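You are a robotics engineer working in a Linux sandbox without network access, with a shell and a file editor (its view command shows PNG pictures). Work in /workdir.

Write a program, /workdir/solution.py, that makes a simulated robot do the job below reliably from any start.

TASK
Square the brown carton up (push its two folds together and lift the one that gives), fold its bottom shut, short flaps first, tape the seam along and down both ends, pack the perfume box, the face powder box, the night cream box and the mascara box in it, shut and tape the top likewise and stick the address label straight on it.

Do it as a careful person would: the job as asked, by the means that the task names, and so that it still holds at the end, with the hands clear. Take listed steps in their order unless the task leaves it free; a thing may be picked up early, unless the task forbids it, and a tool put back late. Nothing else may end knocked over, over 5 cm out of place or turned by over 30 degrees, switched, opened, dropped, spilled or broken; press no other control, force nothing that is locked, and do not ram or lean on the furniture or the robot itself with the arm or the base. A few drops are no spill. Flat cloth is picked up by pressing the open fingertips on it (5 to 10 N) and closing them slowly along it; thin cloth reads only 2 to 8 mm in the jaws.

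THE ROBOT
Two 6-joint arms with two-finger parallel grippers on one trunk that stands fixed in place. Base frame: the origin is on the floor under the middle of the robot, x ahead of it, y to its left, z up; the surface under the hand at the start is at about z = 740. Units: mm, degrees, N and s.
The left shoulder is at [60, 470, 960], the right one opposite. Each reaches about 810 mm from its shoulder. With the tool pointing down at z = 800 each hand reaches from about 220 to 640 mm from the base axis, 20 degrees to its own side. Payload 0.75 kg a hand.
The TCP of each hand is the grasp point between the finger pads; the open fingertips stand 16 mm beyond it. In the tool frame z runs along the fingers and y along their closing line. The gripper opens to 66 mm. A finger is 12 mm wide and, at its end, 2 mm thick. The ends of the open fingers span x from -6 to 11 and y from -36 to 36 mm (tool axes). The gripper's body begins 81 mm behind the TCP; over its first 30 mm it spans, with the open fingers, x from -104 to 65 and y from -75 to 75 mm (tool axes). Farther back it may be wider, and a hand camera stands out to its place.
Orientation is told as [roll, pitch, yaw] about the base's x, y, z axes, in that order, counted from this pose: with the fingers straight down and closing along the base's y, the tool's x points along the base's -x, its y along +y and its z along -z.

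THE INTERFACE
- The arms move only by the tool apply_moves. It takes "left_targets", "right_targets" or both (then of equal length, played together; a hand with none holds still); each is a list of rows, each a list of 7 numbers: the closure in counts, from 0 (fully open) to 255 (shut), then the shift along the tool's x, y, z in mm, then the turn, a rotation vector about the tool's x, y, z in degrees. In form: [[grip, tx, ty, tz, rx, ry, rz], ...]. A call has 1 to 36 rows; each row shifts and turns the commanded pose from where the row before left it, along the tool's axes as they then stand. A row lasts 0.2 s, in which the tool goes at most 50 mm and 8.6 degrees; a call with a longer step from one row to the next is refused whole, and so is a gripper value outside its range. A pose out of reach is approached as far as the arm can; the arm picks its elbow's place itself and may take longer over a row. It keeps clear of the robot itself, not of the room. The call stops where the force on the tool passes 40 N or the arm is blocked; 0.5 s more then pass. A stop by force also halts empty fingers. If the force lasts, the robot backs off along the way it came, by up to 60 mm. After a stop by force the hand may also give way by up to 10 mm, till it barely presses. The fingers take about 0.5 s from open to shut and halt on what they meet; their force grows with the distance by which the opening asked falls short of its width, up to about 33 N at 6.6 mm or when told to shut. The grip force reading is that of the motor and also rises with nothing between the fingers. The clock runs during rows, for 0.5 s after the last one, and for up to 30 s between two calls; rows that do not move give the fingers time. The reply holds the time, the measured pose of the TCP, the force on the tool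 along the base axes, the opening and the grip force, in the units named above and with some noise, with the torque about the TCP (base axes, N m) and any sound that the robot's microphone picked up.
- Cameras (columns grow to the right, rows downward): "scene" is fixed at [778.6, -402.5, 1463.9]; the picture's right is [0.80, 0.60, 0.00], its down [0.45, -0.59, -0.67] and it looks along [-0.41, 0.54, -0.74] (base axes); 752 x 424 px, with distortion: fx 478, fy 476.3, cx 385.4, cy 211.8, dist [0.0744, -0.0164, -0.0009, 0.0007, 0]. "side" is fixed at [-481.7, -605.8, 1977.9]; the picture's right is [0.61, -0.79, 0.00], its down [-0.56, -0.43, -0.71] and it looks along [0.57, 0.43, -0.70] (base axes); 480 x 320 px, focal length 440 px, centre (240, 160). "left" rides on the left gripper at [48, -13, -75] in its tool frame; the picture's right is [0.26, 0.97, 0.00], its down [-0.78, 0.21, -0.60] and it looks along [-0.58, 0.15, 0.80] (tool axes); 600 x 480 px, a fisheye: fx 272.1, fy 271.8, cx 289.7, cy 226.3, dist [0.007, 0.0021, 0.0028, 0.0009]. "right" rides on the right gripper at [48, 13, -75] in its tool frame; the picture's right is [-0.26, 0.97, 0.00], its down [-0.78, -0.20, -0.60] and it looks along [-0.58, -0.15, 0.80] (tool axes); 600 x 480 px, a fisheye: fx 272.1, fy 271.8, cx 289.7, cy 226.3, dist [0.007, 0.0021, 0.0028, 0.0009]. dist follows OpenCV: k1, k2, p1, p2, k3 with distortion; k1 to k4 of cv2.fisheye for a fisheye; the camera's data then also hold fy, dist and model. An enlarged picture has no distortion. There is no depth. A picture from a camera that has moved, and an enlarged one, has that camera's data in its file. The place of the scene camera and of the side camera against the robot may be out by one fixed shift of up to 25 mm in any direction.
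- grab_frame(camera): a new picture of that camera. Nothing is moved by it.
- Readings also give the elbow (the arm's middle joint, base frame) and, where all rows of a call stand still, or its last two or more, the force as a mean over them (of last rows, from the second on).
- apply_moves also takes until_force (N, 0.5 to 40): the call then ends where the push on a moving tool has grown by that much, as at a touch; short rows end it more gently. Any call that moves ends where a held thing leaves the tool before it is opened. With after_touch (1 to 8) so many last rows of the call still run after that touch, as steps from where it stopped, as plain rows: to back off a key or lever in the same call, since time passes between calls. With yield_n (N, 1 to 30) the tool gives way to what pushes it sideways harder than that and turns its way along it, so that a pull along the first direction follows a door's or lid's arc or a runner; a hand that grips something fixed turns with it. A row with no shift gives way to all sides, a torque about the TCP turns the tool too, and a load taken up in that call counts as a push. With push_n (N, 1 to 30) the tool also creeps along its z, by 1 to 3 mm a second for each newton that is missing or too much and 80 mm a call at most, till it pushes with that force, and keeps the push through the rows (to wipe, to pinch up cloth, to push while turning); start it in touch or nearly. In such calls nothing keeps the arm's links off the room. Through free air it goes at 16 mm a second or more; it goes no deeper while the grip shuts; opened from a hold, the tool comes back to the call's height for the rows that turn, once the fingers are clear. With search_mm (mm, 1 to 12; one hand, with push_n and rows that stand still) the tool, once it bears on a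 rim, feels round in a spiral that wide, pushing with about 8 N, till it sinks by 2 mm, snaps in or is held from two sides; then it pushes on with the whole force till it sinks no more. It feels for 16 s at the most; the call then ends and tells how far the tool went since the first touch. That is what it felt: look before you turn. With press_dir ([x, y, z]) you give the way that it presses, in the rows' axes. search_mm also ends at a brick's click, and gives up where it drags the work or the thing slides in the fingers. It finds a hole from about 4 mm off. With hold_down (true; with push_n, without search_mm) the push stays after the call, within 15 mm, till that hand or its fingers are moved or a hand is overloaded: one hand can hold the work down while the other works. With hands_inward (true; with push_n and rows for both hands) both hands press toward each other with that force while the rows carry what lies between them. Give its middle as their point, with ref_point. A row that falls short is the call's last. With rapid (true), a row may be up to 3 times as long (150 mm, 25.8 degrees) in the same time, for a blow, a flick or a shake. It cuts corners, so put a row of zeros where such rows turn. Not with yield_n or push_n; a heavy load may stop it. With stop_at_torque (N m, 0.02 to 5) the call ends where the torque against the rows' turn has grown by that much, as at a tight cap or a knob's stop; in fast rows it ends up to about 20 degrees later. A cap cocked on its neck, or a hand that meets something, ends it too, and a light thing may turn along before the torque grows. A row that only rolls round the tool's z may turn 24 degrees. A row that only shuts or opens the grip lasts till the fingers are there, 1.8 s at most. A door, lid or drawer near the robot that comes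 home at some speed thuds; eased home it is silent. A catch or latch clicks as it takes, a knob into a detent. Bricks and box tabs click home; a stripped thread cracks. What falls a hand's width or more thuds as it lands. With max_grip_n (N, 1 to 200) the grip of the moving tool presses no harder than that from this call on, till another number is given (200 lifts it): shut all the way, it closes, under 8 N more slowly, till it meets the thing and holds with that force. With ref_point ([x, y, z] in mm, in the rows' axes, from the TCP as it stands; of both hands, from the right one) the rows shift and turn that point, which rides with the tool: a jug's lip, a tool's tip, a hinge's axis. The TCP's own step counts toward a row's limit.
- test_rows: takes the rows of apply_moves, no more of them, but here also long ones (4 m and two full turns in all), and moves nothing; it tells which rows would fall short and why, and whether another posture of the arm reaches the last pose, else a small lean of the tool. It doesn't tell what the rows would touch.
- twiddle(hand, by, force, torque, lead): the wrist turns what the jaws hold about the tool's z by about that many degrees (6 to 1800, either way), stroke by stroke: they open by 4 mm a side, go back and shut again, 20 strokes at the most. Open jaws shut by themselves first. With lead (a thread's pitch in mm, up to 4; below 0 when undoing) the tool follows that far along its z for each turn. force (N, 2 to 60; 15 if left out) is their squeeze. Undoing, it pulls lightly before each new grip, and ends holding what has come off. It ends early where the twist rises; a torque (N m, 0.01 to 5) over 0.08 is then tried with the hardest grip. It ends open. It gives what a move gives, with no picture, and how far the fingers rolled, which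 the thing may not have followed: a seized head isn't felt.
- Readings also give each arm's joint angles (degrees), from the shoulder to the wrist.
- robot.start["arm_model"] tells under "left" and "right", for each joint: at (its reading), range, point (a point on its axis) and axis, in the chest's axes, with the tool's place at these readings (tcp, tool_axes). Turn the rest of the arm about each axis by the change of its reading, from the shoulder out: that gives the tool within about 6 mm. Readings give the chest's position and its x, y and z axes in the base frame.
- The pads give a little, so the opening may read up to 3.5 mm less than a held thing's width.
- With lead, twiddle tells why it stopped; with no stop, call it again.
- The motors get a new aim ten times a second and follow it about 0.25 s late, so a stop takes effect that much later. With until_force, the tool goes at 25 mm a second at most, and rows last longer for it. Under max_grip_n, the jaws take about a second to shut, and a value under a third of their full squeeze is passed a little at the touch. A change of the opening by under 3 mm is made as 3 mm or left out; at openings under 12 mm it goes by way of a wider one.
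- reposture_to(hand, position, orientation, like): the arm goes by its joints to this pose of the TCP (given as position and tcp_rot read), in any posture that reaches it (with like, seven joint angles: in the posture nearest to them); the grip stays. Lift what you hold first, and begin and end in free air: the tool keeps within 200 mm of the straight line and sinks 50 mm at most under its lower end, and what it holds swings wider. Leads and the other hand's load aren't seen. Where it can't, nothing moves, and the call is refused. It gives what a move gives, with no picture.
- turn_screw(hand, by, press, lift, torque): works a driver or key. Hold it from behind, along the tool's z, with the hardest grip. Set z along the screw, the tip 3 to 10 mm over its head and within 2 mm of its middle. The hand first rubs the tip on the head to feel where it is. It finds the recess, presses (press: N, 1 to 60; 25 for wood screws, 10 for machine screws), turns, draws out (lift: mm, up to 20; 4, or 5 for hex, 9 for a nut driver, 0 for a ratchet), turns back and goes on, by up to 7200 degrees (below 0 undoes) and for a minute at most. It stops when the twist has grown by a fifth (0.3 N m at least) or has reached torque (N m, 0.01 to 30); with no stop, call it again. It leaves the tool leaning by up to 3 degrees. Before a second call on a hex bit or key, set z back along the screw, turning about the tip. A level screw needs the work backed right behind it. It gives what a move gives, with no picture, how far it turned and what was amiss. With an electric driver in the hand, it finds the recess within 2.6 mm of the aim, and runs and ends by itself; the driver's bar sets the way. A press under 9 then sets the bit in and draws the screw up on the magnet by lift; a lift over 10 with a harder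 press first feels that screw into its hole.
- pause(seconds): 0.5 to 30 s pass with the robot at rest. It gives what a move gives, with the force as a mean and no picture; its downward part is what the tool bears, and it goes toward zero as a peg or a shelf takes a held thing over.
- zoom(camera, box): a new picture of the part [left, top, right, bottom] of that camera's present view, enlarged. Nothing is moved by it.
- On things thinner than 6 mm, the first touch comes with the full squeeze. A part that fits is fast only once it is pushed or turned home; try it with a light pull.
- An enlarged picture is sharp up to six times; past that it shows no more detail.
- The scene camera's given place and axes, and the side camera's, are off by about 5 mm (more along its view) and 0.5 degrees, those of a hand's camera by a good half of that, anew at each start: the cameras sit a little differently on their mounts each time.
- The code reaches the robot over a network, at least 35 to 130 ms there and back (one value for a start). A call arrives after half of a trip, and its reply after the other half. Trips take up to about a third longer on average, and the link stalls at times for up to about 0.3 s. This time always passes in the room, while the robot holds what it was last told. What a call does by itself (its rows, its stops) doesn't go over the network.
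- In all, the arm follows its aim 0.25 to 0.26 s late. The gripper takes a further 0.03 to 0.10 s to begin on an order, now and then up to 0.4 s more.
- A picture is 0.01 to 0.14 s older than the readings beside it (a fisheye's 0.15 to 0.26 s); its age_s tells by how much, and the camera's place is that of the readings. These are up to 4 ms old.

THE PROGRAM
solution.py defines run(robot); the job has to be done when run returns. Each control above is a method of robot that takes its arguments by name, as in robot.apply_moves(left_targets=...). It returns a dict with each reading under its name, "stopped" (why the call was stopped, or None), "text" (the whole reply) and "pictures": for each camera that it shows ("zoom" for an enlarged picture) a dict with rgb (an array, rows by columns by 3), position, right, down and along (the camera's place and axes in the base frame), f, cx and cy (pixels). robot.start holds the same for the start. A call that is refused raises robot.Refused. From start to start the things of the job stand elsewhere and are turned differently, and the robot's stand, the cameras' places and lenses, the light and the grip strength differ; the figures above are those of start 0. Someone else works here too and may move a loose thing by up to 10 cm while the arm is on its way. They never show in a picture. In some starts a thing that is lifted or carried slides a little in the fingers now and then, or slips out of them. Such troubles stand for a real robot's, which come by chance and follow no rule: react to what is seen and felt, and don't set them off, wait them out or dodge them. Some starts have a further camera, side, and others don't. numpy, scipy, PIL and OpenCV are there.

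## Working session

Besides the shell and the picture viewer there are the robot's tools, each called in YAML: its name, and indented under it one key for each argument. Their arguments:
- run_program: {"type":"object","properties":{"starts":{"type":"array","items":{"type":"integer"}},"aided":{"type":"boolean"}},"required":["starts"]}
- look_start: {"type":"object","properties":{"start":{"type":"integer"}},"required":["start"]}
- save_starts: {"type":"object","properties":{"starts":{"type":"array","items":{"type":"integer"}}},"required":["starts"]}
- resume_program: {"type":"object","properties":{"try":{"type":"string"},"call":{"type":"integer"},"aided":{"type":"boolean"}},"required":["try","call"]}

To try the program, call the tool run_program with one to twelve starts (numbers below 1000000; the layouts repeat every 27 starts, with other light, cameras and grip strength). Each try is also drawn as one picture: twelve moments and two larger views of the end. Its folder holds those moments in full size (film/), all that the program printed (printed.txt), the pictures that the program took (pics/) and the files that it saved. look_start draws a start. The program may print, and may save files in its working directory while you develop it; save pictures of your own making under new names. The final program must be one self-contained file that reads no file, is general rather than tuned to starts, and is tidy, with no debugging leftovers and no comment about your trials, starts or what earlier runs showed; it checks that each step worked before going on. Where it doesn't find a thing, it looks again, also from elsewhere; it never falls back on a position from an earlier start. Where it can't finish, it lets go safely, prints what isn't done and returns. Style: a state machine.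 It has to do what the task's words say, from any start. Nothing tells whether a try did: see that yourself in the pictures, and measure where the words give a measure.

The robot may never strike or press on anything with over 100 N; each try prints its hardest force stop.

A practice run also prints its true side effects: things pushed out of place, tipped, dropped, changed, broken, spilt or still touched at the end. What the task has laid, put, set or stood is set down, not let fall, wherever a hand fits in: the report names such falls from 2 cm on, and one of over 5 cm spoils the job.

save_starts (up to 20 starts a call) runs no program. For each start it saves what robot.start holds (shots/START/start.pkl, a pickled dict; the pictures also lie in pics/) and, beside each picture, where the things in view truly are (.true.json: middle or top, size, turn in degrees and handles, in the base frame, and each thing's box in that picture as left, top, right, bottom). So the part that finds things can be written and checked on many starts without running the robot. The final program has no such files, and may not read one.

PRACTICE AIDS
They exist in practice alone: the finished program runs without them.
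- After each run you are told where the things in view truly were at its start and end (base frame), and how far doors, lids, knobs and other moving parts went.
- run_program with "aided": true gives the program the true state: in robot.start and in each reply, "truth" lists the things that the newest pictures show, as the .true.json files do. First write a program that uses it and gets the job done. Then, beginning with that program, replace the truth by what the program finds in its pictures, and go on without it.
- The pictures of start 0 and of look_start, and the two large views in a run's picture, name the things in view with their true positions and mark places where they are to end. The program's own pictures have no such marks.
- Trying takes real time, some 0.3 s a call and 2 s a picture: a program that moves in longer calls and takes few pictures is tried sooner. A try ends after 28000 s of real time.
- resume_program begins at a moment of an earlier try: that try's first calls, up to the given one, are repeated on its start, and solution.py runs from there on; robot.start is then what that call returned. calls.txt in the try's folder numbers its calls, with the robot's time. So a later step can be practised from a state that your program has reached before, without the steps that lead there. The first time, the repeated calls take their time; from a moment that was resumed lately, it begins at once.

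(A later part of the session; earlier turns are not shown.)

```bash
cd /workdir/dev; ls; wc -l core.py p_*.py; cat core.py
```

```text
c2.py
cal1.py
cal2.py
cal3.py
calib.py
core.py
core_old.py
dbg.py
geo.py
harness.py
last.sh
layouts.py
lib0.py
m.py
mj.sh
mk.sh
mock.py
mockjob.py
off.py
offjob.py
ol.py
ov.py
p_1cam.py
p_2room.py
p_3see.py
p_4scout.py
p_5ways.py
p_5yplan.py
p_6job.py
pack1.py
pr.sh
stubs.py
study1.py
t.py
zs.sh
  399 core.py
   62 p_1cam.py
  183 p_2room.py
  218 p_3see.py
  255 p_4scout.py
  198 p_5ways.py
  135 p_5yplan.py
  302 p_6job.py
 1752 total
from collections import Counter
from itertools import product

import cv2
import numpy as np
from scipy.ndimage import binary_opening, distance_transform_edt, map_coordinates
from scipy.optimize import least_squares
from scipy.spatial.distance import cdist
from scipy.spatial.transform import Rotation

TABLE = 740.0
EX, EY, EZ = np.eye(3)
TOOL_DOWN = np.diag([-1.0, 1.0, -1.0])
STRETCHED = 12.0    # rows stall where the wrist is bent less than this


class Trouble(Exception):
    """A step did not work."""


class Stopped(Trouble):
    """An arm was stopped on its way."""


# ---------------------------------------------------------------- geometry

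def vec(*a):
    return np.array(a if len(a) > 1 else a[0], float)


def unit(v):
    v = vec(v)
    return v / np.linalg.norm(v)


def cross(a, b):
    return np.array([a[1] * b[2] - a[2] * b[1], a[2] * b[0] - a[0] * b[2], a[0] * b[1] - a[1] * b[0]])


def rot(v):
    """Rotation matrix of a rotation vector in degrees."""
    return cv2.Rodrigues(np.radians(vec(v)))[0]


def rotvec(R):
    return Rotation.from_matrix(R).as_rotvec(degrees=True)


def tool_axes(z, x=None, y=None):
    """Tool orientation from the fingers' direction and a rough x or y axis."""
    z = unit(z)
    if x is None:
        x = cross(vec(y), z)
    x = unit(vec(x) - z * (vec(x) @ z))
    return np.stack([x, cross(z, x), z], 1)


def sind(a):
    return np.sin(np.radians(a))


def cosd(a):
    return np.cos(np.radians(a))


def wrap(a, period=360.0):
    return (a + period / 2) % period - period / 2


class Pose:
    """A place and an orientation."""

    def __init__(self, p=(0, 0, 0), R=None):
        self.p = vec(p)
        self.R = np.eye(3) if R is None else R

    def __matmul__(self, o):
        if isinstance(o, Pose):
            return Pose(self.p + self.R @ o.p, self.R @ o.R)
        return vec(o) @ self.R.T + self.p

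    def inv(self):
        return Pose(-self.R.T @ self.p, self.R.T)

    def shifted(self, d):
        return Pose(self.p + vec(d), self.R)

    def back(self, d):
        return Pose(self.p - d * self.R[:, 2], self.R)

    def turned(self, v, about):
        Q = rot(v)
        return Pose(vec(about) + Q @ (self.p - vec(about)), Q @ self.R)

    def toward(self, o, t):
        return Pose(self.p + t * (o.p - self.p), rot(t * rotvec(o.R @ self.R.T)) @ self.R)

    def gap(self, o):
        return np.linalg.norm(o.p - self.p), np.linalg.norm(rotvec(o.R @ self.R.T))


# ---------------------------------------------------------------- arms

class Arm:
    """One arm: kinematics, its joints' give and friction, and where it was last told to be."""

    JOINTS = [0, 1, 3, 4, 5, 6]
    GIVE = vec(0.68, 0.22, 0.2, 0.9, 0.45, 4.8)          # degrees per N m
    FRICTION = vec(0.1, 0.7, 0.39, 0.14, 0.17, 0.17)     # degrees of lag

    def __init__(self, name, start):
        m, chest = start["arm_model"][name], vec(start["chest position"])
        self.name, self.side = name, 1 if name == "left" else -1
        self.at = vec(m["at"])[self.JOINTS]
        self.limits = vec(m["range"])[self.JOINTS]
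        self.points = vec(m["point"])[self.JOINTS] + chest
        self.axes = np.array([unit(m["axis"][i]) for i in self.JOINTS])
        u, _, vt = np.linalg.svd(vec(m["tool_axes"]).T)
        self.home = Pose(vec(m["tcp"]) + chest, u @ vt)
        self.lengths = np.linalg.norm(np.diff([*self.points[[1, 2, 4]], self.home.p], axis=0), axis=1)
        self.offset = np.zeros(6)    # true joint angles less those read
        self.skew = np.zeros(6)      # how the camera sits off its given place
        self.table_tone = vec(-0.26, 0.03, 5.05)
        self.load = (0.0, np.zeros(3))
        self.grip = 0
        self.lag = np.zeros(6)
        self.trim = np.zeros(6)
        self.read(start)
        self.guess_aim()
        self.q_goal = self.q + self.offset

    def chain(self, q):
        R, t, points, axes = np.eye(3), np.zeros(3), np.empty((6, 3)), np.empty((6, 3))
        turn = self.axes * np.radians(q - self.at)[:, None]
        for i in range(6):
            points[i], axes[i] = R @ self.points[i] + t, R @ self.axes[i]
            R = R @ cv2.Rodrigues(turn[i])[0]
            t = points[i] - R @ self.points[i]
        return Pose(R @ self.home.p + t, R @ self.home.R), points, axes

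    def fk(self, q):
        return self.chain(q)[0]

    def ik(self, goal, q, rounds=40):
        """Joint angles for a pose, from a first guess, and by how much they miss it."""
        q = vec(q)
        for _ in range(rounds):
            pose, points, axes = self.chain(q)
            e = np.concatenate([goal.p - pose.p, 200 * np.radians(rotvec(goal.R @ pose.R.T))])
            if e @ e < 0.002:
                break
            J = np.vstack([np.cross(axes, pose.p - points).T, 200 * axes.T])
            d = np.degrees(J.T @ np.linalg.solve(J @ J.T + 30 * np.eye(6), e))
            q = np.clip(q + d * min(1, 20 / np.abs(d).max()), *self.limits.T)
        return q, np.linalg.norm(e)

    def wrist(self, goal):
        """From the shoulder to the wrist, for this pose of the tool."""
        return goal.back(self.lengths[2]).p - self.points[1]

    def slack(self, goal):
        """How much reach is left at this pose."""
        return self.lengths[0] + self.lengths[1] - np.linalg.norm(self.wrist(goal))

    def postures(self, goal):
        """The joint angles that reach a pose with the elbow up: one set for each way of the wrist."""
        (a, b, _), w = self.lengths, self.wrist(goal)
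        d = np.linalg.norm(w)
        if not 80 < d < a + b - 1:
            return []
        rise = np.degrees(np.arcsin(w[2] / d))
        upper = rise + np.degrees(np.arccos((a * a + d * d - b * b) / (2 * a * d)))
        fore = rise - np.degrees(np.arccos((b * b + d * d - a * a) / (2 * b * d)))
        heading = np.degrees(np.arctan2(w[1], w[0]))
        M = (rot(heading * EZ) @ rot(-fore * EY)).T @ goal.R @ rot(-90 * EY)
        roll, pitch, twist = np.degrees([np.arctan2(M[1, 0], -M[2, 0]), np.arccos(np.clip(M[0, 0], -1, 1)),
                                         np.arctan2(M[0, 1], M[0, 2])])
        out = []
        for sign, half in ((1, 0), (-1, 180)):
            q = vec(-self.side * heading, 78.7 - upper, 11.3 + upper - fore,
                    wrap(half - self.side * roll), sign * pitch, wrap(half - self.side * twist))
            if np.all(q > self.limits[:, 0]) and np.all(q < self.limits[:, 1]):
                out.append(q)
        return out

    def follow(self, poses, q):
        """The joint angles along a path, beginning near q; None if the arm cannot follow it."""
        out = []
        for pose in poses:
            q_new, miss = self.ik(pose, q, 12)
            if miss > 1 or (out and np.abs(q_new - q).max() > 25):
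                return None
            q = q_new
            out.append(q)
        return np.array(out)

    def entries(self, poses):
        """The ways in which the arm can follow a path, the one with the least swing first."""
        ways = [self.follow(poses, q) for q in self.postures(poses[0])]
        ways = [w for w in ways if w is not None and np.abs(w[:, 4]).min() > STRETCHED + 2
                and np.all(w > self.limits[:, 0] + 3) and np.all(w < self.limits[:, 1] - 3)]
        return sorted(ways, key=lambda w: np.abs(w[0] - self.q_goal).sum() + np.abs(np.diff(w, axis=0)).sum())

    def read(self, reply):
        n = self.name
        turn = Rotation.from_euler("xyz", reply[n + "_tcp_rot"], degrees=True).as_matrix()
        self.reading = Pose(reply[n + "_position"], turn @ TOOL_DOWN)
        self.q = self.ik(self.reading, vec(reply[n + "_joint angles"])[self.JOINTS], 3)[0]
        self.width = reply[n + "_width"]
        self.force = vec(reply.get(n + "_mean force", reply[n + "_contact_force"]))
        self.moment = vec(reply[n + "_moment"])

    @property
    def pose(self):
        """Where the tool truly is."""
        return self.fk(self.q + self.offset)

    def sag(self, q, push=None):
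        """How far the joints give under the arm's weight, its load and a push of the tool."""
        pose, P, axes = self.chain(q)
        weights = [(0.4 * P[1] + 0.6 * P[2], 0.48, 2), (0.4 * P[2] + 0.6 * P[3], 0.2, 3),
                   (0.4 * P[3] + 0.6 * P[4], 0.25, 4), (P[5], 0.07, 5), (pose.back(110).p, 0.42, 6),
                   (pose @ self.load[1], self.load[0], 6)]
        forces = [(at, -9.81 * kg * EZ, n) for at, kg, n in weights]
        if push is not None:
            forces.append((pose @ push[1], -vec(push[0]), 6))
        torque = np.zeros(6)
        for at, f, n in forces:
            torque[:n] += np.sum(axes[:n] * np.cross(at - P[:n], f), 1) / 1000
        return self.GIVE * torque

    def solve(self, track):
        """The joint angles for a track of poses or joint angles, from where the arm is."""
        q, out = self.q_goal, []
        for goal in track:
            q, miss = self.ik(goal, q) if isinstance(goal, Pose) else (goal, 0)
            if miss > 6:
                raise Trouble("the %s arm does not reach %s" % (self.name, goal.p.round()))
            out.append(q)
        return out

    def rows(self, angles, grips, pushes):
        """Rows that take the true arm through these joint angles; notes the new aim."""
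        q, rows = self.q_goal, []
        for q_new, grip, push in zip(angles, grips, pushes):
            self.lag = np.clip(self.lag + (q_new - q) / 0.12, -1, 1)
            q = q_new
            self.q_aim = q - self.offset - self.sag(q, push) + self.FRICTION * self.lag + self.trim
            aim = self.fk(self.q_aim)
            step = self.aim.inv() @ aim
            shift, turn = step.p, rotvec(step.R)
            scale = min(1, 49.5 / max(np.linalg.norm(shift), 1e-6), 8.5 / max(np.linalg.norm(turn), 1e-6))
            self.aim = self.aim @ Pose(shift * scale, rot(turn * scale))
            self.grip = self.grip if grip is None else grip
            rows.append([int(self.grip)] + (np.r_[shift, turn] * scale).tolist())
        self.q_goal = q
        return rows

    def learn(self, gain=0.7):
        """After a move through free air, take what is left of the miss into the trim."""
        miss = self.q_goal - self.offset - self.q
        if np.abs(miss).max() < 2.5:
            self.trim = np.clip(self.trim + gain * miss, -1.5, 1.5)

    def guess_aim(self):
        """Work out the aim from the force that the motors report."""
        pose, P, axes = self.chain(self.q)
        torque = np.sum(axes * (np.cross(pose.p - P, self.force) / 1000 + self.moment), 1)
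        self.q_aim = self.q - self.sag(self.q) - self.GIVE * torque
        self.aim = self.fk(self.q_aim)
        self.q_goal, self.lag = self.q + self.offset, np.zeros(6)

    @property
    def goal(self):
        """Where the tool was last sent."""
        return self.fk(self.q_goal)


def sample(start, ways, step, turn=6.0):
    """Poses along straight legs through the ways, at most so far apart."""
    out = []
    for way in ways:
        mm, deg = start.gap(way)
        n = max(1, int(np.ceil(max(mm / step, deg / turn))))
        out += [start.toward(way, (i + 1) / n) for i in range(n)]
        start = way
    return out


def dense(ways, step=25.0):
    return [ways[0]] + sample(ways[0], ways[1:], step, 8.0)


class Rig:
    """Both arms, moved in true coordinates."""

    def __init__(self, robot):
        self.robot = robot
        self.left, self.right = Arm("left", robot.start), Arm("right", robot.start)
        self.arms = (self.left, self.right)
        self.reply = robot.start

    def note(self, reply):
        self.reply = reply
        for arm in self.arms:
            arm.read(reply)
        return reply

    def play(self, tracks, grips=None, pushes=None, free=False, **options):
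        """Play lists of poses, one pose a row, on one or both arms."""
        n = max(len(t) for t in tracks.values())

        def padded(items):
            items = items if isinstance(items, list) else [items]
            return items + items[-1:] * (n - len(items))

        angles = {arm: arm.solve(padded(track)) for arm, track in tracks.items()}
        rows = {arm: arm.rows(qs, padded((grips or {}).get(arm)), padded((pushes or {}).get(arm)))
                for arm, qs in angles.items()}
        for i in range(0, n, 36):
            targets = {arm.name + "_targets": r[i:i + 36] for arm, r in rows.items()}
            stopped = self.note(self.robot.apply_moves(**targets, **options))["stopped"]
            if stopped:
                self.regain(stopped, *self.arms)
        if free:
            for arm in tracks:
                arm.learn()

    def regain(self, why, *arms):
        """After a stop, find out what these arms now aim at."""
        self.note(self.robot.pause(seconds=0.8))
        for arm in arms:
            arm.guess_aim()
        raise Stopped(why)

    def move(self, arm, *ways, step=30.0, turn=6.0, grip=None, push=None, **options):
        self.play({arm: sample(arm.goal, ways, step, turn)}, {arm: grip}, {arm: push}, **options)

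    def move_all(self, ways, step=30.0, turn=6.0, **options):
        self.play({arm: sample(arm.goal, way, step, turn) for arm, way in ways.items()}, **options)

    def settle(self, goals, within=1.0):
        """Go to these poses in free air and take out what the joints' friction leaves."""
        for _ in range(4):
            self.move_all({arm: [goal] for arm, goal in goals.items()}, 15.0, free=True)
            if all(arm.pose.gap(goal)[0] < within for arm, goal in goals.items()):
                break

    def swing(self, arm, q, grip=None):
        """Go to these joint angles, all joints turning evenly."""
        line = np.linspace(arm.q_goal, q, 41)
        stretched = np.flatnonzero(np.abs(line[:, 4]) < STRETCHED)
        if len(stretched):
            first, last = line[np.clip(stretched[[0, -1]] + (-1, 1), 0, 40)]
            self.glide(arm, first, grip)
            for stop in np.linspace(first, last, int(np.abs(last - first).max() / 60) + 2)[1:]:
                self.reposture(arm, stop)
        self.glide(arm, q, grip)

    def glide(self, arm, q, grip):
        n = int(np.abs(q - arm.q_goal).sum() / 3) + 2
        track, last = [], arm.q_goal
        for t in np.linspace(0, 1, n)[1:]:
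            here = arm.q_goal + t * (q - arm.q_goal)
            mm, deg = arm.fk(last).gap(arm.fk(here))
            if mm > 25 or deg > 4.5 or np.abs(here - last).max() > 5 or t == 1:
                track.append(here)
                last = here
        self.play({arm: track}, {arm: grip}, free=True)
        self.confirm(arm)

    def reposture(self, arm, q):
        """Take the wrist through its stretched position, where rows would stall."""
        arm.rows([q], [None], [None])
        arm.aim = arm.fk(arm.q_aim)
        turn = Rotation.from_matrix(arm.aim.R @ TOOL_DOWN).as_euler("xyz", degrees=True)
        try:
            self.note(self.robot.reposture_to(hand=arm.name, position=arm.aim.p.tolist(), orientation=turn.tolist(),
                                              like=np.insert(arm.q_aim, 2, 0).tolist()))
        except self.robot.Refused as why:
            self.regain(str(why), arm)
        self.confirm(arm)

    def confirm(self, arm):
        mm, deg = arm.pose.gap(arm.goal)
        if mm > 20 or deg > 12 or np.abs(arm.q + arm.offset - arm.q_goal).max() > 20:
            self.regain("the %s arm is not where it was sent" % arm.name, arm)

    def set_grip(self, grips, force=200):
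        """Open or shut the fingers, pressing no harder than the force."""
        for arm, grip in grips.items():
            arm.grip = grip
        rows = {arm.name + "_targets": [[int(grip), 0, 0, 0, 0, 0, 0]] for arm, grip in grips.items()}
        self.note(self.robot.apply_moves(**rows, max_grip_n=force))


def opening(width):
    """The grip value for an opening in mm."""
    return round(255 * (1 - min(width, 66) / 66))
```

```bash
cd /workdir/dev; cat p_5ways.py p_5yplan.py
```

```text
# ---------------------------------------------------------------- the hands' ways

TIP, CORNER = vec(4, 0, 16), vec(-1, 0, 16)      # of the fingertips, in the tool's frame
OPEN, SHUT = 0, 255
RIGHT, FAR, LEFT, NEAR = range(4)
ON_FLAPS, ON_BOTTOM = 116.0, 47.4      # height of the carton's middle as it stands on the one or the other
LID = LONG_HINGE + CARD      # from the middle up to the face of the shut flaps


def leaning(azimuth, lean):
    """The direction downward that leans so far toward an azimuth."""
    return rot(azimuth * EZ) @ vec(sind(lean), 0, -cosd(lean))


def touch(point, z, x=-EZ, tip=TIP):
    """The tool with its fingertip at a point and its fingers along z."""
    return Pose(point, tool_axes(z, x)) @ Pose(-vec(tip))


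def stepped(keys, n):
    """Rows of numbers that go from key to key, in n steps each."""
    return [vec(a) + (vec(b) - vec(a)) * (i + 1) / n for a, b in zip(keys, keys[1:]) for i in range(n)]


def box_grip(name, lean, turn=0.0, shift=0.0):
    """The tool's pose on a box, in the frame of its foot; the fingers lean toward its x."""
    hand = Pose((shift, 0, BOXES[name][1][2] / 2 + 4), rot(-lean * EY) @ TOOL_DOWN) @ Pose((-4, 0, -10))
    return Pose(R=rot(turn * EZ)) @ hand


def box_turns(name):
    """The turns after which a box looks the same."""
    length, width, _ = BOXES[name][1]
    return range(0, 360, 90 if length == width else 180)


def bearing(arm, point):
    """The direction from the arm's shoulder to a point."""
    return np.degrees(np.arctan2(point[1] - arm.points[1][1], point[0] - arm.points[1][0]))


def from_above(pose, height=60.0):
    return [pose.shifted(height * EZ), pose]


def head_on(pose, *backs):
    return [pose.back(d) for d in backs] + [pose]


def dragging(arm, start, end, lean):
    """A fingertip on the flat carton as that goes from one place to another."""
    middle = lying((start + end) / 2, TABLE + 10)
    spot = middle.p + 100 * arm.side * EY
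    n = int(max(np.linalg.norm((end - start)[:2]) / 12, abs(end[2] - start[2]) / 6)) + 1
    return [touch(lying(x, TABLE + 10) @ (middle.inv() @ spot), leaning(bearing(arm, spot), lean))
            for x in [start] + stepped([start, end], n)]


def at_fold(arm, y, z, lean, tip=CORNER):
    """Shut fingers at a fold of the flat carton, in its frame."""
    return touch((0, y, z), leaning(-90 * arm.side, lean), tip=tip)


SQUARING = [(2, 25, 19, 22, 0), (8, 25, 19, 22, 0), (16, 18, 19, 22, 0), (30, 10, 25, 28, 3), (45, 6, 38, 34, 9),
            (60, 4, 40, 40, 15), (75, 3, 40, 42, 15), (90, 2, 40, 42, 15), (103, 2, 45, 42, 15)]
"""Shear, push, lean of the left and of the right hand, and how far up the right fingers the fold lies."""


def squaring(left, right, key, rests=(3.4, 9.5), folds=(170, -170)):
    """Both hands as the right one lifts its fold; they began with their corners at these heights and places."""
    shear, _, lean_left, lean_right, depth = key
    return {left: at_fold(left, folds[0], rests[0] + 10 * (sind(lean_left) - sind(19)), lean_left),
            right: at_fold(right, folds[1] + WIDTH * (cosd(2) - cosd(shear)), rests[1] + WIDTH * (sind(shear) - sind(2)),
                           lean_right, CORNER - depth * vec(0.3, 0, 1))}


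def flap_frame(which, angle):
    """An upper flap in the carton's frame: x along its hinge, y inward, z from the hinge to the free edge."""
    turn = rot(90 * which * EZ)
    return Pose(turn @ vec(0, -(WIDTH, LENGTH)[which % 2] / 2, (LONG_HINGE, SHORT_HINGE)[which % 2]), turn @ rot(-angle * EX))


def flap_grip(which, angle, along=-70.0, lean=50.0, reach=50.0):
    """The tool's pose with a long flap between its fingers."""
    return flap_frame(which, angle) @ Pose((along, -1.7, reach), tool_axes(leaning(0, lean), -EZ))


def on_flap(which, angle, along, reach, off, newtons=0.0):
    """A point off an upper flap's outer face, and a force into that face."""
    frame = flap_frame(which, angle)
    return frame @ vec(along, -CARD - off, reach), newtons * frame.R[:, 1]


def held_wall(shear):
    """From the middle of the sheared carton to where it would be if it were square, its right wall staying put."""
    return Pose(WIDTH / 2 * (EY - vec(cosd(shear), sind(shear), 0)))


def lifting_grip(angle=0.0):
    """The right hand on the flap by which it stands the carton up."""
    return flap_grip(RIGHT, angle, -44, 53, 57)


def standing_up(start, end, yaw):
    """The right hand as it lifts the lying carton and turns it to hang by its flap."""
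    pitch = rotvec(rot(-yaw * EZ) @ end.R @ start.R.T)
    return [Pose((*(start.p + t * (end.p - start.p))[:2], TABLE + 280), rot(t * yaw * EZ) @ rot(t * pitch) @ start.R)
            for t in np.linspace(0, 1, 13)]


def shearing(left, right, shear):
    """Both hands, each with a long flap, as they shear the standing carton about its middle."""
    return {right: held_wall(shear) @ lifting_grip(),
            left: held_wall(shear).inv() @ flap_frame(LEFT, 0) @ Pose((-70, -1.7, 54), tool_axes(-EZ, -EX))}


def on_far_flap(angle, off=0.0, back=0.0):
    """The left hand, open along the seam, with its far finger on the far flap; it may be moved back along the seam."""
    point, _ = on_flap(FAR, angle, 15, 52, off)
    return touch(point - (back + 33 + 2 * sind(min(angle, 90))) * EX, leaning(-90, 8), -EY)


def on_near_flap(angle, off=0.0):
    point, _ = on_flap(NEAR, angle, -15, np.interp(angle, (50, 90), (52, 43)), off + 1)
    return touch(point, leaning(0, 50), EY)


def on_left_flap(angle, off=0.0):
    point, _ = on_flap(LEFT, angle, 10, 52, off + 2)
    return touch(point, leaning(-115, 38))


def straddling(angle=90.0):
    """The right hand, open, as it pushes the right flap down and lands with a finger on each long flap."""
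    point, _ = on_flap(RIGHT, angle, 62, 50, 0)
    return touch(point + 20 * EY, leaning(54, 42))


def beside_seam():
    """The right hand, open, on the right flap and out of the gun's way."""
    return touch((15, -61, LID), leaning(90, 55))


def tongs(arm, off=0.0, lean=0.0):
    """A hand, open, with both fingertips on a long wall of the carton that stands on its flaps."""
    return touch((-45, arm.side * (WIDTH / 2 + CARD + off), 25), leaning(-90 * arm.side, 90 - lean))


GUN_GRIP = Pose((47, 0, -11), TOOL_DOWN)      # in the gun's frame
ROLLER, ROLLER_RADIUS, ROLL_RIM = vec(234.2, -32.8, 0), 12.5, vec(120, 80.5, -26)
ENDS = LENGTH / 2 + CARD + ROLLER_RADIUS      # the roller's middle as it runs on an end wall
TOP = LID + ROLLER_RADIUS      # and on the shut flaps


def gun_at(s, z, tilt):
    """The gun in the carton's frame, its roller above the seam's line and its handle raised by the tilt."""
    return Pose((s, 0, z), np.stack([-vec(cosd(tilt), 0, sind(tilt)), vec(-sind(tilt), 0, cosd(tilt)), EY], 1)) @ Pose(-ROLLER)


def gun_rising(gun, slide):
    """The gun as it is rolled up over the rim of its tape, which keeps its weight off the fingers."""
    return [(gun @ Pose().turned(-55 * t * EX, ROLL_RIM)).shifted(-slide * t * EY) for t in np.linspace(0, 1, 14)]


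def gun_aloft(gun):
    """The gun upright and nose down, above the place where it lay."""
    hand = lying(place_of(gun)) @ gun_at(0, 0, 50) @ GUN_GRIP
    return Pose((*np.minimum((gun @ GUN_GRIP.p)[:2], (420, 400)), TABLE + 280), hand.R) @ GUN_GRIP.inv()


TAPING = [(-ENDS - 20, LID - 54, 80), (-ENDS, LID - 54, 80), (-ENDS, LID + 20, 80), (-55, TOP, 78), (15, TOP, 60),
          (98, TOP, 28), (ENDS, LID, 25), (ENDS, LID - 50, 25), (ENDS, LID - 40, 60), (ENDS + 35, LID - 30, 60)]
"""The roller's place along the seam and its height, and the gun's tilt."""


def tipping(share):
    """The carton's middle, from where it stood on its flaps to where it lies on its far end."""
    return Pose((0, 0, np.interp(share, (0, 0.25, 0.75, 1), (ON_FLAPS, 160, 160, LENGTH / 2 + CARD))),
                rot(np.interp(share, (0.15, 0.85), (0, 90)) * EY))


def righting(share):
    """The middle of the carton, now with its open end up, from where it lay on one end to where it stands."""
    return Pose((0, 0, np.interp(share, (0, 0.2, 0.6, 0.8, 1), (LENGTH / 2 + CARD, 130, 125, 75, ON_BOTTOM + 2))),
                rot(np.interp(share, (0.15, 0.85), (-90, 0)) * EY))


def righting_grip(angle=0.0):
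    """The left hand on the flap by which it sets the carton on its bottom."""
    return flap_grip(LEFT, angle, -35, 35, 52)


def spreading(angle):
    """The right hand, shut, inside the right flap."""
    point, _ = on_flap(RIGHT, angle, 0, 52, -CARD - 3)
    return touch(point, leaning(15, 42))


# ---------------------------------------------------------------- sharing out the table

def station_work(left, right):
    """Each hand's poses at the station, in its frame, and the balls of the carton and the gun as they move there."""
    poses, things = {left: [], right: []}, []
    for middle, wide in ((Pose(ON_FLAPS * EZ), 0), (Pose(ON_BOTTOM * EZ), -35)):
        guns = [middle @ gun_at(*key) for key in TAPING]
        poses[left] += [gun @ GUN_GRIP for gun in guns]
        poses[left] += [middle @ p for p in (on_far_flap(0, 25), on_far_flap(108), on_left_flap(wide, 25), on_left_flap(90))]
        poses[right] += [middle @ p for p in (on_near_flap(0, 25), on_near_flap(108), straddling(), beside_seam(),
                                              flap_grip(RIGHT, wide, lean=60), flap_grip(RIGHT, 65, lean=60))]
        things += carton_blocks(middle, up=(2 * wide, 0, 2 * wide, 0), down=(90 * bool(wide),) * 4)
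        things += [block for gun in guns for block in gun_blocks(gun)]
    for share in np.linspace(0, 1, 9):
        things += carton_blocks(tipping(share), up=(90,) * 4)
        poses[left] += [tipping(share) @ tongs(left, 15), righting(share) @ righting_grip()]
        poses[right].append(tipping(share) @ tongs(right, 15))
    poses[left].append(righting(1) @ righting_grip(-70))
    for shear in (50, 138):
        things += carton_blocks(Pose(ON_FLAPS * EZ), shear)
        for arm, pose in shearing(left, right, shear).items():
            poses[arm].append(pose.shifted(ON_FLAPS * EZ))
    return poses, balls_of(things)


def squaring_work(left, right):
    """The same for squaring the carton and taking it up, in the frame of the flat carton."""
    poses = {arm: [squaring(left, right, key, folds=(182, -182))[arm] for key in SQUARING] for arm in (left, right)}
    poses[right].append(lying_middle(Pose(), 44) @ held_wall(44) @ lifting_grip())
    return poses, balls_of(flat_carton(Pose()))


class Work:
    """What a piece of work sweeps, to be tried at several places."""

    def __init__(self, poses, balls):
        self.poses = poses
        self.balls = thinned(np.vstack([balls] + [swept(p, 30) for p in poses.values()]))

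    def at(self, place):
        return placed(lying(place), self.balls)

    def slack(self, place):
        frame = lying(place)
        return min(arm.slack(frame @ pose) for arm, poses in self.poses.items() for pose in poses)


class Plan:
    """Where the carton is squared, where it is packed, how it gets there and where the boxes wait."""

    def __init__(self, rig, room, edge, flat, gun):
        self.rig, self.room, self.edge = rig, room, edge
        packing, opening_up = Work(*station_work(*rig.arms)), Work(*squaring_work(*rig.arms))
        self.station = self.best(product(range(375, 490, 10), range(30, 200, 15), range(12, 50, 4)), (405, 70, 24),
                                 lambda x: self.station_margins(x, packing))
        self.square = self.best(product(range(450, 550, 10), range(-15, 125, 15), range(-20, 21, 5)), (490, 40, 0),
                                lambda x: self.square_margins(x, opening_up))
        self.slide = next((s for s in (0, 40, 80) if gap(room.blocks["wall"], self.gun_sweep(gun, s)) > 25), 120)
        self.busy = np.vstack([packing.at(self.station), opening_up.at(self.square),
                               self.gun_sweep(gun, self.slide), self.drag_sweep(self.drag_stops(flat))])
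        self.busy = self.busy[self.busy[:, 2] - self.busy[:, 3] < TABLE + 70]

    @staticmethod
    def best(places, liked, margins):
        """The place whose least margin is greatest, and that lies near the one liked."""
        def cost(x):
            return 0.04 * np.linalg.norm((vec(x) - liked) * (1, 1, 3))

        best, worth = None, -np.inf
        for place in sorted(places, key=cost):
            least = 15.0
            for margin in margins(vec(place)):
                least = min(least, margin)
                if least - cost(place) <= worth:
                    break
            else:
                best, worth = vec(place), least - cost(place)
        print("   best", best, vec(list(margins(best))).round(), Room.worst)  # DEV
        return best

    def station_margins(self, place, packing):
        left = self.rig.left
        near, far = (lying(place, TABLE + ON_FLAPS) @ gun_at(*TAPING[i]) @ GUN_GRIP for i in (1, 7))
        yield place[0] - self.edge - 65
        yield 545 - np.hypot(*left.wrist(far)[:2])      # farther out the shoulder does not lift the gun
        yield 2 * (175 - min([np.abs(q - left.offset)[5] for q in left.postures(near)] + [180]))
        yield packing.slack(place) - 5
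        yield self.room.free(packing.at(place))

    def square_margins(self, place, work):
        yield place[0] - self.edge - 95
        yield work.slack(place) - 20
        yield self.room.free(work.at(place))

    @staticmethod
    def gun_sweep(gun, slide):
        poses = gun_rising(gun, slide)
        poses = poses[::3] + sample(poses[-1], [gun_aloft(gun)], 40, 15)
        return np.vstack([swept([p @ GUN_GRIP for p in poses], 66)] + [balls_of(gun_blocks(p)) for p in poses])

    @staticmethod
    def drag_sweep(stops):
        rim = shell(-116, 116, -172, 172, 10, 10, 15)
        rim = rim[(np.abs(rim[:, :2]) > (115, 171)).any(1)]
        return np.vstack([placed(lying(x), rim) for x in stepped(stops, 8)])

    def drag_stops(self, flat):
        """The places by way of which the flat carton gets to where it is squared."""
        goal = vec(*self.square[:2], flat[2] + wrap(self.square[2] - flat[2]))

        def by_way_of(p):
            return [flat, vec(*p, flat[2]), vec(*p, goal[2]), goal]

        ways = [[flat, goal]] + [by_way_of((flat + goal)[:2] / 2 + d) for d in product(range(-90, 91, 30), repeat=2)]
        ways = [way for way in ways if way[1][0] > self.edge + 70 and abs(way[1][1] - 40) < 130]
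        return max(ways, key=lambda way: min(self.room.free(self.drag_sweep(way), ("table", "carton", *BOXES)), 12)
                   - 0.02 * np.linalg.norm(np.diff(way, axis=0)[:, :2], axis=1).sum() - 0.3 * len(way))

    def waiting_room(self, name, place, lean=0):
        """By how much a box at this place keeps out of the work, and leaves the left hand room to set and take it."""
        left, foot, block = self.rig.left, lying(place), box_block(name, place)
        yield corners([block])[:, 0].min() - self.edge - 5
        yield left.slack(foot @ box_grip(name, 0)) - 25
        yield gap(block, self.busy)
        yield self.room.free(balls_of([block]), ("table", "carton", name)) - 8
        hands = [foot @ box_grip(name, max(lean, 15), turn) for turn in ([0] if lean else box_turns(name))]
        yield max(min(self.room.free(swept([hand], 66), ("table", "carton", name)),
                      max([q[4] - 10 for q in left.postures(hand) if abs(q[5]) < 160] + [-99])) for hand in hands)

    def waiting_place(self, name, lean):
        places = [(x, y, bearing(self.rig.left, (x, y)) + turn)
                  for x, y, turn in product(range(250, 660, 15), range(120, 640, 15), (0, -40, 40, -80, 80))]
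        return self.best(places, (330, 450, 0), lambda x: self.waiting_room(name, x, max(lean, 1)))
```

```bash
cd /workdir/dev; cat p_6job.py harness.py
```

```text
# ---------------------------------------------------------------- the job

BACK_TO = {"square": "drag"}      # where to take up the job again after a state has failed


class Job:
    """The state machine: each state does one step, checks it and names the next state."""

    def __init__(self, robot):
        self.rig = Rig(robot)
        self.left, self.right = self.rig.arms
        self.room = Room(self.rig)
        self.scout = Scout(self.rig, self.room)
        self.state = "survey"
        self.troubles = Counter()
        self.holding = dict.fromkeys(self.rig.arms)

    def advance(self):
        state = self.state
        try:
            self.state = getattr(self, state)()
        except Trouble as why:
            print("%s: %s" % (state, why))
            self.troubles[state] += 1
            if self.troubles[state] > 3: raise  # DEV
            self.state = BACK_TO.get(state, state)
            self.back_off()

    def back_off(self):
        """After a step that failed, get both hands free and off the work."""
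        for arm in self.rig.arms:
            name = self.holding[arm]
            if name in BOXES:
                self.note_box(name, lying((*arm.pose.p[:2], 0)))
            self.holding[arm], self.room.carried[arm] = None, np.zeros((0, 4))
            if arm.pose.p[2] < TABLE + 260:
                if arm.grip > 200:
                    self.rig.set_grip({arm: opening(arm.width + 14)})
                self.rig.move(arm, arm.pose.back(35), arm.pose.back(35).shifted(40 * EZ), step=15)

    # ---- finding out where things are

    def survey(self):
        self.room.blocks.update(things=Block(Pose((700, 0, TABLE)), (1000, 3000, 200)),
                                poster=Block(Pose((880, 0, 900)), (400, 3000, 400)), wall=wall_beyond(620))
        round_carton, beside = self.scout.survey()
        self.flat, shares = calibrate(self.rig.arms, round_carton)
        print("flat", self.flat, shares.min())  # DEV
        for arm in self.rig.arms:
            arm.q_goal = arm.q + arm.offset
            if sum(s.arm is arm and share > 0.6 for s, share in zip(round_carton, shares)) < 6:
                raise Trouble("the pictures of the flat carton do not agree")
        self.sights = round_carton + beside
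        for s in self.sights:
            s.place()
        return "find_things"

    def find_things(self):
        sights, blocks = self.sights, self.room.blocks
        edge, end = table_ends(sights)
        area = vec(edge + 8, end - 1080), vec(520, 1070)

        def sure(name, found, least):
            print(name, found[0], round(found[1], 2))  # DEV
            if found[1] < least:
                raise Trouble("the %s is not to be seen" % name)
            return found[0]

        self.gun = lying(sure("tape gun", find_gun(sights, area), 0.3), GUN_Z)
        self.label = sure("label", find_label(sights, area), 0.25)
        known = {"carton": flat_carton(lying(self.flat)), "gun": gun_blocks(self.gun),
                 "feeder": [feeder_block(self.label), Block(lying(self.label, LABEL_Z), LABEL + 4)]}
        self.boxes = {}
        for name in BOXES:
            self.boxes[name] = lying(sure(name, find_box(name, sights, sum(known.values(), []), area), 0.5))
            known[name] = [box_block(name, place_of(self.boxes[name]))]
        del blocks["things"], blocks["poster"]
        blocks.update(clutter=Clutter(sights, sum(known.values(), []), edge, end), gun=Group(known["gun"]),
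                      feeder=Group(known["feeder"]), wall=wall_beyond(end))
        self.plan = Plan(self.rig, self.room, edge, self.flat, self.gun)
        blocks.update({name: known[name][0] for name in BOXES}, carton=Group(known["carton"]))
        self.sights = []
        return "clear"

    def note_box(self, name, foot):
        self.boxes[name] = foot
        self.room.blocks[name] = box_block(name, place_of(foot), foot.p[2])

    def search_box(self, name):
        """Look for a box round where it was last seen, then all over the table."""
        blocks, last = self.room.blocks, self.boxes[name].p
        others = [box_block(n, place_of(self.boxes[n])) for n in self.boxes if n != name]
        others += blocks["gun"].blocks + blocks["feeder"].blocks
        blocks[name] = Block(Pose(last), (260, 260, 100))
        sights = []
        for targets in ([last], [(x, y, TABLE) for y in (-220, 50, 300, 500) for x in (400, 560)]):
            for target in targets:
                arm = self.left if target[1] > 30 else self.right
                sights += self.scout.look_round([arm], target, ((10, 150), (35, 100), (35, -150)), 280)
            corner, extent = (last[:2] - 170, (340, 340)) if len(targets) == 1 else ((self.plan.edge, -400), (480, 1080))
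            place, share = find_box(name, sights, others + blocks["carton"].blocks, (vec(corner), vec(extent)))
            print("   search", name, place, share)  # DEV
            if share > 0.5:
                return self.note_box(name, lying(place))
        raise Trouble("the %s is not to be seen" % name)

    def measure_carton(self, sights, shape, guess, spread):
        """Fit the carton's shape to the pictures, and keep clear of it from now on."""
        x, share, error = fit(sights, shape, guess, spread, "card", (16, 10, 6, 3))
        print("   carton", x, round(share, 2), error)  # DEV
        if share < 0.6 or error[:3].max() > 3:
            raise Trouble("the carton is not as it should be")
        self.room.blocks["carton"] = Group(shape(x))
        return x

    # ---- handling the boxes

    def take_box(self, arm, name, grips):
        """Pick a box up with the best of these grips; returns that one's number."""
        for _ in range(3):
            foot = self.boxes[name]
            rank = self.room.enter(arm, [head_on(foot @ grip, 90) for grip in grips], OPEN, (name, "table", "carton"))
            place, share, _ = fit_box(name, [self.scout.shot(arm)], place_of(foot), foot.p[2])
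            print("   box", name, place - place_of(foot), round(share, 2))  # DEV
            if share > 0.45:
                break
            self.search_box(name)
        else:
            raise Trouble("the %s does not stay in sight" % name)
        self.note_box(name, lying(place, foot.p[2]))
        hand = self.boxes[name] @ grips[rank]
        self.rig.settle({arm: hand.back(38)})
        self.rig.move(arm, hand, step=10)
        self.rig.set_grip({arm: SHUT}, 12)
        self.check_held(arm, name)
        self.holding[arm] = name
        self.room.carried[arm] = balls_of([Block(hand.inv() @ self.room.blocks.pop(name).pose, BOXES[name][1])])
        self.rig.move(arm, hand.shifted(50 * EZ), step=15)
        return rank

    def check_held(self, arm, name):
        if not -6 < arm.width - BOXES[name][1][1] < 3:
            raise Trouble("the %s is not in the %s hand" % (name, arm.name))

    def set_box(self, arm, name, foot, grip, height=45.0):
        """Set the held box down with its foot at this pose."""
        hand = foot @ grip
        self.room.enter(arm, [from_above(hand, height)], None)
        self.check_held(arm, name)
        self.boxes[name] = foot
        self.rig.settle({arm: hand.shifted(10 * EZ)}, 2.0)
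        self.rig.move(arm, hand.shifted(-EZ), step=4)
        self.rig.set_grip({arm: opening(BOXES[name][1][1] + 14)})
        self.holding[arm], self.room.carried[arm] = None, np.zeros((0, 4))
        self.rig.move(arm, hand.back(25), hand.back(25).shifted(height * EZ), step=15)
        self.note_box(name, foot)

    def relay_place(self, name, lean):
        """Where on the flat carton the right hand can set a box so that the left one reaches it."""
        feet = [Pose(lying(self.flat) @ vec(x, y, 11), rot(90 * EZ)) for x in (-70, 0, 70) for y in range(-125, 126, 25)]
        return max(feet, key=lambda foot: min(self.right.slack(foot @ box_grip(name, lean)),
                                              self.left.slack(foot @ box_grip(name, 30, 180))))

    def clear(self):
        """Take a box that is in the way, or out of the left hand's reach, toward a place where it can wait."""
        for name in sorted(BOXES, key=lambda n: -self.boxes[n].p[1]):
            foot = self.boxes[name]
            if foot.p[2] == TABLE and min(self.plan.waiting_room(name, place_of(foot))) > 3:
                continue
            reach = max(self.left.slack(foot @ box_grip(name, 42, turn)) for turn in box_turns(name))
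            arm = self.left if reach > 20 else self.right
            facing = bearing(arm, foot.p) - place_of(foot)[2]
            ways = list(product((0, 15, 30, 42), sorted(box_turns(name), key=lambda turn: abs(wrap(turn - facing)))))
            if arm is self.right:
                ways = [(lean, turn) for lean, turn in ways if arm.slack(self.relay_place(name, lean) @ box_grip(name, lean)) > 15]
            self.scout.park(self.right if arm is self.left else self.left)
            lean, _ = ways[self.take_box(arm, name, [box_grip(name, *way) for way in ways])]
            goal = lying(self.plan.waiting_place(name, lean)) if arm is self.left else self.relay_place(name, lean)
            self.set_box(arm, name, goal, box_grip(name, lean))
            return "clear"
        return "drag"

    # ---- squaring the carton up

    def drag(self):
        """Slide the flat carton to where there is room to square it."""
        sights = self.scout.look_round(self.rig.arms, (*self.flat[:2], TABLE), [(25, 110)], 320)
        place = max((find_flat(s) for s in sights), key=lambda found: found[2])[0]
        self.flat = self.measure_carton(sights, lambda x: flat_carton(lying(x)), turn_to_slit(sights, place), (10, 10, 5))
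        stops = self.plan.drag_stops(self.flat)
        if np.abs((stops[-1] - stops[0]) * (1, 1, 3)).max() < 6:
            return "square"
        for start, end in zip(stops, stops[1:]):
            parts = np.linspace(start, end, int(abs(end[2] - start[2]) / 70) + 2)
            for a, b in zip(parts, parts[1:]):
                if np.abs(b - a).max() > 3:
                    self.stroke(a, b)
        return "drag"

    def stroke(self, start, end):
        tracks = {}
        for arm in self.rig.arms:
            options = [dragging(arm, start, end, lean) for lean in (15, 28, 40, 4)]
            tracks[arm] = options[self.room.enter(arm, [from_above(t[0], 40) + t[1:] for t in options], SHUT)]
        self.rig.move_all({arm: [track[0].shifted(4 * EZ)] for arm, track in tracks.items()}, 12)
        self.rig.play({arm: track[:1] * 3 + track[1:] + track[-1:] for arm, track in tracks.items()},
                      pushes={arm: [(-newtons * EZ, TIP) for newtons in (2, 4, 6)]
                              + [(2 * unit(b.p - a.p) - 6 * EZ, TIP) for a, b in zip(track, track[1:])]
                              for arm, track in tracks.items()})
        self.flat, self.room.blocks["carton"] = end, Group(flat_carton(lying(end)))
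        self.rig.move_all({arm: [track[-1].shifted(d * EZ) for d in (4, 40)] for arm, track in tracks.items()}, 15)

    def square(self):
        """Push the carton's folds together and lift the right one, till its walls have been past square."""
        rig, frame, left, right = self.rig, lying(self.flat), self.left, self.right

        def hands(key=SQUARING[0], **where):
            return {arm: frame @ pose for arm, pose in squaring(left, right, key, **where).items()}

        def corners_at(axis):
            return vec([(frame.inv() @ arm.pose @ CORNER)[axis] for arm in rig.arms])

        def press(keys, **where):
            rig.play({arm: [hands(key, **where)[arm] for key in keys] for arm in rig.arms},
                     pushes={arm: [(frame.R @ (0, -arm.side * key[1], -2.5 * (arm is left)), CORNER) for key in keys]
                             for arm in rig.arms})

        outside = hands(rests=(3.4, 3.8), folds=(182, -182))
        for arm in rig.arms:
            self.room.enter(arm, [from_above(outside[arm]) + [hands(key)[arm] for key in SQUARING]], SHUT)
        rig.settle({arm: pose.shifted(12 * EZ) for arm, pose in outside.items()}, 1.5)
        rig.play({arm: sample(arm.goal, [pose] * 3, 4) for arm, pose in outside.items()},
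                 pushes=dict.fromkeys(rig.arms, (-8 * EZ, CORNER)))
        rests = corners_at(2) + (0, 5.7)
        rig.play({arm: sample(arm.goal, [hands(rests=rests, folds=(y, -y))[arm] for y in (182, 180, 170)], 3) for arm in rig.arms},
                 pushes={left: (-2 * EZ, CORNER)})
        press([(2, newtons, *SQUARING[0][2:]) for newtons in (5, 10, 10, 15, 20, 25, 25, 25)], rests=rests)
        where = dict(rests=(rests[0], corners_at(2)[1]), folds=corners_at(1))
        print("   square", rests, where)  # DEV
        press(stepped(SQUARING[:4], 5) + SQUARING[3:4], **where)
        closer = np.ptp(where["folds"]) - np.ptp(corners_at(1))
        print("   closer", closer)  # DEV
        if closer < 12:
            press(stepped([SQUARING[3], (2, 0, *SQUARING[0][2:])], 10), **where)
            rig.move_all({arm: from_above(pose)[::-1] for arm, pose in outside.items()}, 15)
            raise Trouble("the carton did not give")
        press(stepped(SQUARING[3:], 5) + SQUARING[-1:] + stepped([SQUARING[-1], (75, 0, 40, 42, 15), (42, 0, 38, 34, 9)], 6), **where)
        self.room.blocks["carton"] = Group(flat_carton(frame, 50))
        rig.move_all({arm: [arm.goal.shifted(frame.R @ (0, arm.side * d, h)) for d, h in ((12, 14), (40, 90))] for arm in rig.arms})
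        return "stand_up"

    def stand_up(self):
        """Take the carton by its upper bottom flap and stand it on its top flaps."""
        rig, right = self.rig, self.right
        sights = self.scout.look_round(rig.arms, (*self.flat[:2], TABLE + 40), [(30, 110), (50, 170, 30)], 320)
        x = self.measure_carton(sights, lambda x: carton_blocks(lying_middle(lying(x), x[3]), x[3], (x[4], 0, 0, 0)),
                                (*self.flat, 45, 0), (12, 12, 6, 15, 3))
        self.flat, shear = x[:3], x[3]
        if shear < 30:
            raise Trouble("the carton has fallen flat again")
        hand = lying_middle(lying(x), shear) @ held_wall(shear) @ lifting_grip(x[4])
        before = hand.back(45).turned(6 * cross(EZ, hand.R[:, 2]), hand.back(45) @ TIP)
        self.carton = lying(self.plan.station, TABLE + ON_FLAPS)
        stood = self.carton @ shearing(*rig.arms, 57)[right]
        carry = standing_up(hand, stood, self.plan.station[2] - 90)
        self.room.enter(right, [from_above(before, 50) + [hand] + carry + [stood]], opening(26), ("carton", "table", "deck"))
        rig.settle({right: before})
        rig.move(right, hand, step=10)
        rig.set_grip({right: SHUT})
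        self.check_flap(right)
        rig.move(right, *carry, step=15, turn=4)
        self.check_flap(right)
        rig.move(right, stood, step=8)
        return "true_up"

    @staticmethod
    def check_flap(arm):
        print("   flap", arm.width)  # DEV
        if not 0.8 < arm.width < 7:
            raise Trouble("the flap is not in the %s hand" % arm.name)

    def true_up(self):
        """With a long flap in each hand, bend the walls on past square, so that they spring back to it."""
        rig, left = self.rig, self.left

        def hands(shear, lift=0.0):
            return {arm: self.carton.shifted(lift * EZ) @ pose for arm, pose in shearing(*rig.arms, shear).items()}

        self.room.blocks["carton"] = Group(carton_blocks(self.carton, 57))
        self.room.enter(left, [head_on(hands(57)[left], 55) + [hands(138)[left]]], OPEN)
        rig.move(left, hands(57)[left], step=12)
        rig.set_grip({left: SHUT})
        self.check_flap(left)
        keys = stepped([(57, 0), (60, 4), (100, 4), (138, 4), (138, 4), (110, 4), (88, 2), (88, 0)], 6)
        rig.play({arm: [hands(*key)[arm] for key in keys] for arm in rig.arms})
        rig.set_grip(dict.fromkeys(rig.arms, opening(20)))
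        rig.move_all({arm: [arm.goal.shifted(50 * EZ)] for arm in rig.arms}, 15)
        self.room.blocks["carton"] = Group(carton_blocks(self.carton))
        self.flaps = np.zeros(4)
        return "fold_short_flaps"


# ---- dev only
import pickle, time, os, glob, io, traceback
np.set_printoptions(precision=1,suppress=True,linewidth=220)
Pose.__repr__=lambda s:'%s z%s y%s'%(s.p.round(1),(s.R[:,2]*100).round(),(s.R[:,1]*100).round())
class Dev:
    """wraps the robot: counts calls, keeps pictures and truth"""
    def __init__(s,robot): s.r=robot; s.start=robot.start; s.Refused=robot.Refused; s.n=0; s.T={}; s.shots=[]; s.heard=[]; s.t=0; s.said=[]
    def __getattr__(s,k):
        f=getattr(s.r,k)
        def call(**a):
            s.n+=1; r=f(**a); s.t=r.get('time_s',s.t)
            if r.get('pictures') and r.get('truth'): s.last={t['name'].replace('brown carton','c'):t for t in r['truth']}; s.T.update(s.last)
            s.heard+=[l.replace('heard: ','') for l in r.get('text','').split('\n') if l.startswith('heard')]
            if r.get('stopped'): print('   [%d stop: %s]'%(s.n,str(r['stopped'])[:70]))
            return r
        return call
class Saver(pickle.Pickler):
    def persistent_id(s,o):
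        if isinstance(o,type) and globals().get(o.__name__) is o: return o.__name__
        if isinstance(o,Dev): return 'DEV'
class Loader(pickle.Unpickler):
    def persistent_load(s,k): return globals()[k]
_sight=Sight.__init__
def sight(self,picture,arm):
    _sight(self,picture,arm)
    self.png,self.meta,self.w=cv2.imencode('.png',picture['rgb'])[1],{k:v for k,v in picture.items() if k!='rgb'},arm.width
    if 'DEV' in globals(): DEV.shots.append(dict(n=DEV.n,state=JOB.state,arm=arm.name,q=arm.q.copy(),reading=(arm.reading.p,arm.reading.R),offset=arm.offset.copy(),skew=arm.skew.copy(),width=arm.width,tone=arm.table_tone,
        meta={k:v for k,v in picture.items() if k!='rgb'},png=self.png,truth=getattr(DEV,'last',{})))
Sight.__init__=sight
def _get(s): return s.png,s.meta,s.arm,s.q,s.mount,s.hidden.astype(bool).tobytes()[:0],s.w
def _set(s,v): s.later=v
def wake(s):
    png,meta,arm,q,mount,_,w=s.later; keep=arm.q,arm.width; arm.q,arm.width=q,w; _sight(s,dict(meta,rgb=cv2.imdecode(png,1)),arm); arm.q,arm.width=keep; s.mount=mount; s.place(); s.png,s.meta,s.w=png,meta,w
Sight.__getstate__=_get; Sight.__setstate__=_set
def heard():
    h=DEV.heard[:]; DEV.heard.clear(); return h
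def TT(cams=('scene','side')):
    T={}
    for c in cams:
        try: DEV.last={}; DEV.grab_frame(camera=c); T.update(DEV.last)
        except DEV.Refused: pass
    return T
def szoom(P,half=50,cam='scene'):
    u,v=JOB.views[cam].project(vec(P)); w,h=(752,424) if cam=='scene' else (480,320); u=np.clip(u,half*1.3,w-half*1.3); v=np.clip(v,half,h-half)
    DEV.last={}; DEV.zoom(camera=cam,box=[int(u-half*1.3),int(v-half),int(u+half*1.3),int(v+half)]); return DEV.last
CP={'left wall':(101.7,0,0),'right wall':(-101.7,0,0),'back wall':(0,71.7,0)}
CV={'left bottom flap':(100,0,-42),'right bottom flap':(-100,0,-42),'left top flap':(100,0,42),'right top flap':(-100,0,42),
    'front bottom flap':(0,-70,-46),'back bottom flap':(0,70,-46),'front top flap':(0,-70,46),'back top flap':(0,70,46)}
def cpose(T):
    A=[];B=[]
    for k,p in CP.items():
        if 'c '+k in T: A.append(p);B.append(T['c '+k]['centre'])
    for k,p in CV.items():
        if 'c '+k in T: A.append(p);B.append(T['c '+k]['pivot'])
    if 'c' in T: A.append((0,-71.7,0));B.append(T['c']['centre'])
    if len(A)<3: return Pose()
    A=vec(A);B=vec(B); R=Rotation.align_vectors(B-B.mean(0),A-A.mean(0))[0].as_matrix()
    return Pose(B.mean(0)-R@A.mean(0),R)
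def flaps(T): return ' '.join('%s=%d'%(''.join(w[0] for w in n.split()[1:3]),round(float(str(t['now']).split()[0]))) for n,t in sorted(T.items()) if 'now' in t and n.startswith('c '))
def tell(tag='',T=None):
    T=TT() if T is None else T; c=cpose(T); print('  T',tag,c.p.round(),'hd %.1f up %.2f'%(wrap(place_of(c)[2],180),c.R[2,2]),flaps(T),*heard())
    return T
def snapshot(job):
    b=io.BytesIO(); Saver(b).dump(job); pickle.dump((DEV.n,DEV.t,job.state,np.r_[job.left.q,job.right.q],job.start_id),open('snap_%03d.key'%DEV.n,'wb')); open('snap_%03d.job'%DEV.n,'wb').write(b.getvalue())
def restore(robot):
    q=np.r_[robot.start['left_joint angles'],robot.start['right_joint angles']][[0,1,3,4,5,6,7,8,10,11,12,13]] if 'left_joint angles' in robot.start else None
    best=None
    for f in sorted(glob.glob('/workdir/runs/*/snap_*.key'))[::-1]:
        n,t,state,qq,sid=pickle.load(open(f,'rb')); d=abs(t-robot.start['time_s'])*.3+np.abs(q-qq).sum()
        if best is None or d<best[0]-.01: best=d,f,n,t
    print('restored',best); DEV.n,DEV.t=best[2:]
    job=Loader(open(best[1][:-3]+'job','rb')).load()
    for k,v in Job(DEV).__dict__.items() if 'arm_model' in robot.start else (('troubles',Counter()),('holding',dict.fromkeys(job.rig.arms))):
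        if k not in job.__dict__: setattr(job,k,dict.fromkeys(job.rig.arms) if k=='holding' else v)
    for x in getattr(job,'sights',[]): wake(x)
    return job
END=None; FIRST=None
def before(job): pass
def after(job): pass
def run(robot):
    global DEV,JOB
    DEV=Dev(robot)
    if robot.start['time_s']>1: JOB=restore(robot); JOB.rig.note(robot.start)
    else:
        JOB=Job(DEV); JOB.start_id=0; JOB.views={k:View(v) for k,v in robot.start['pictures'].items()}
        for v in JOB.views.values(): v.rgb=None
    if FIRST: JOB.state=FIRST
    try:
        before(JOB)
        while JOB.state!=END and JOB.state!='done':
            t0=time.process_time(); print('== %s (call %d, %.0f s)'%(JOB.state,DEV.n,DEV.t))
            if hasattr(JOB,'advance'): JOB.advance()
            else: JOB.state=getattr(JOB,JOB.state)()
            JOB.rig.note(DEV.pause(seconds=.5)); snapshot(JOB); after(JOB)
            if time.process_time()-t0>15: print('   cpu',round(time.process_time()-t0))
        print('== end at %s (call %d, %.0f s)'%(JOB.state,DEV.n,DEV.t))
    except Exception: print(''.join(l for l in traceback.format_exc().splitlines(1) if '^' not in l and '~~' not in l)[-600:],'call',DEV.n)
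    pickle.dump(dict(shots=DEV.shots,start={k:v for k,v in robot.start.items() if k!='pictures'},offs=[(a.offset,a.skew) for a in JOB.rig.arms]),open('shots.pkl','wb')); print('-'*2100)
```

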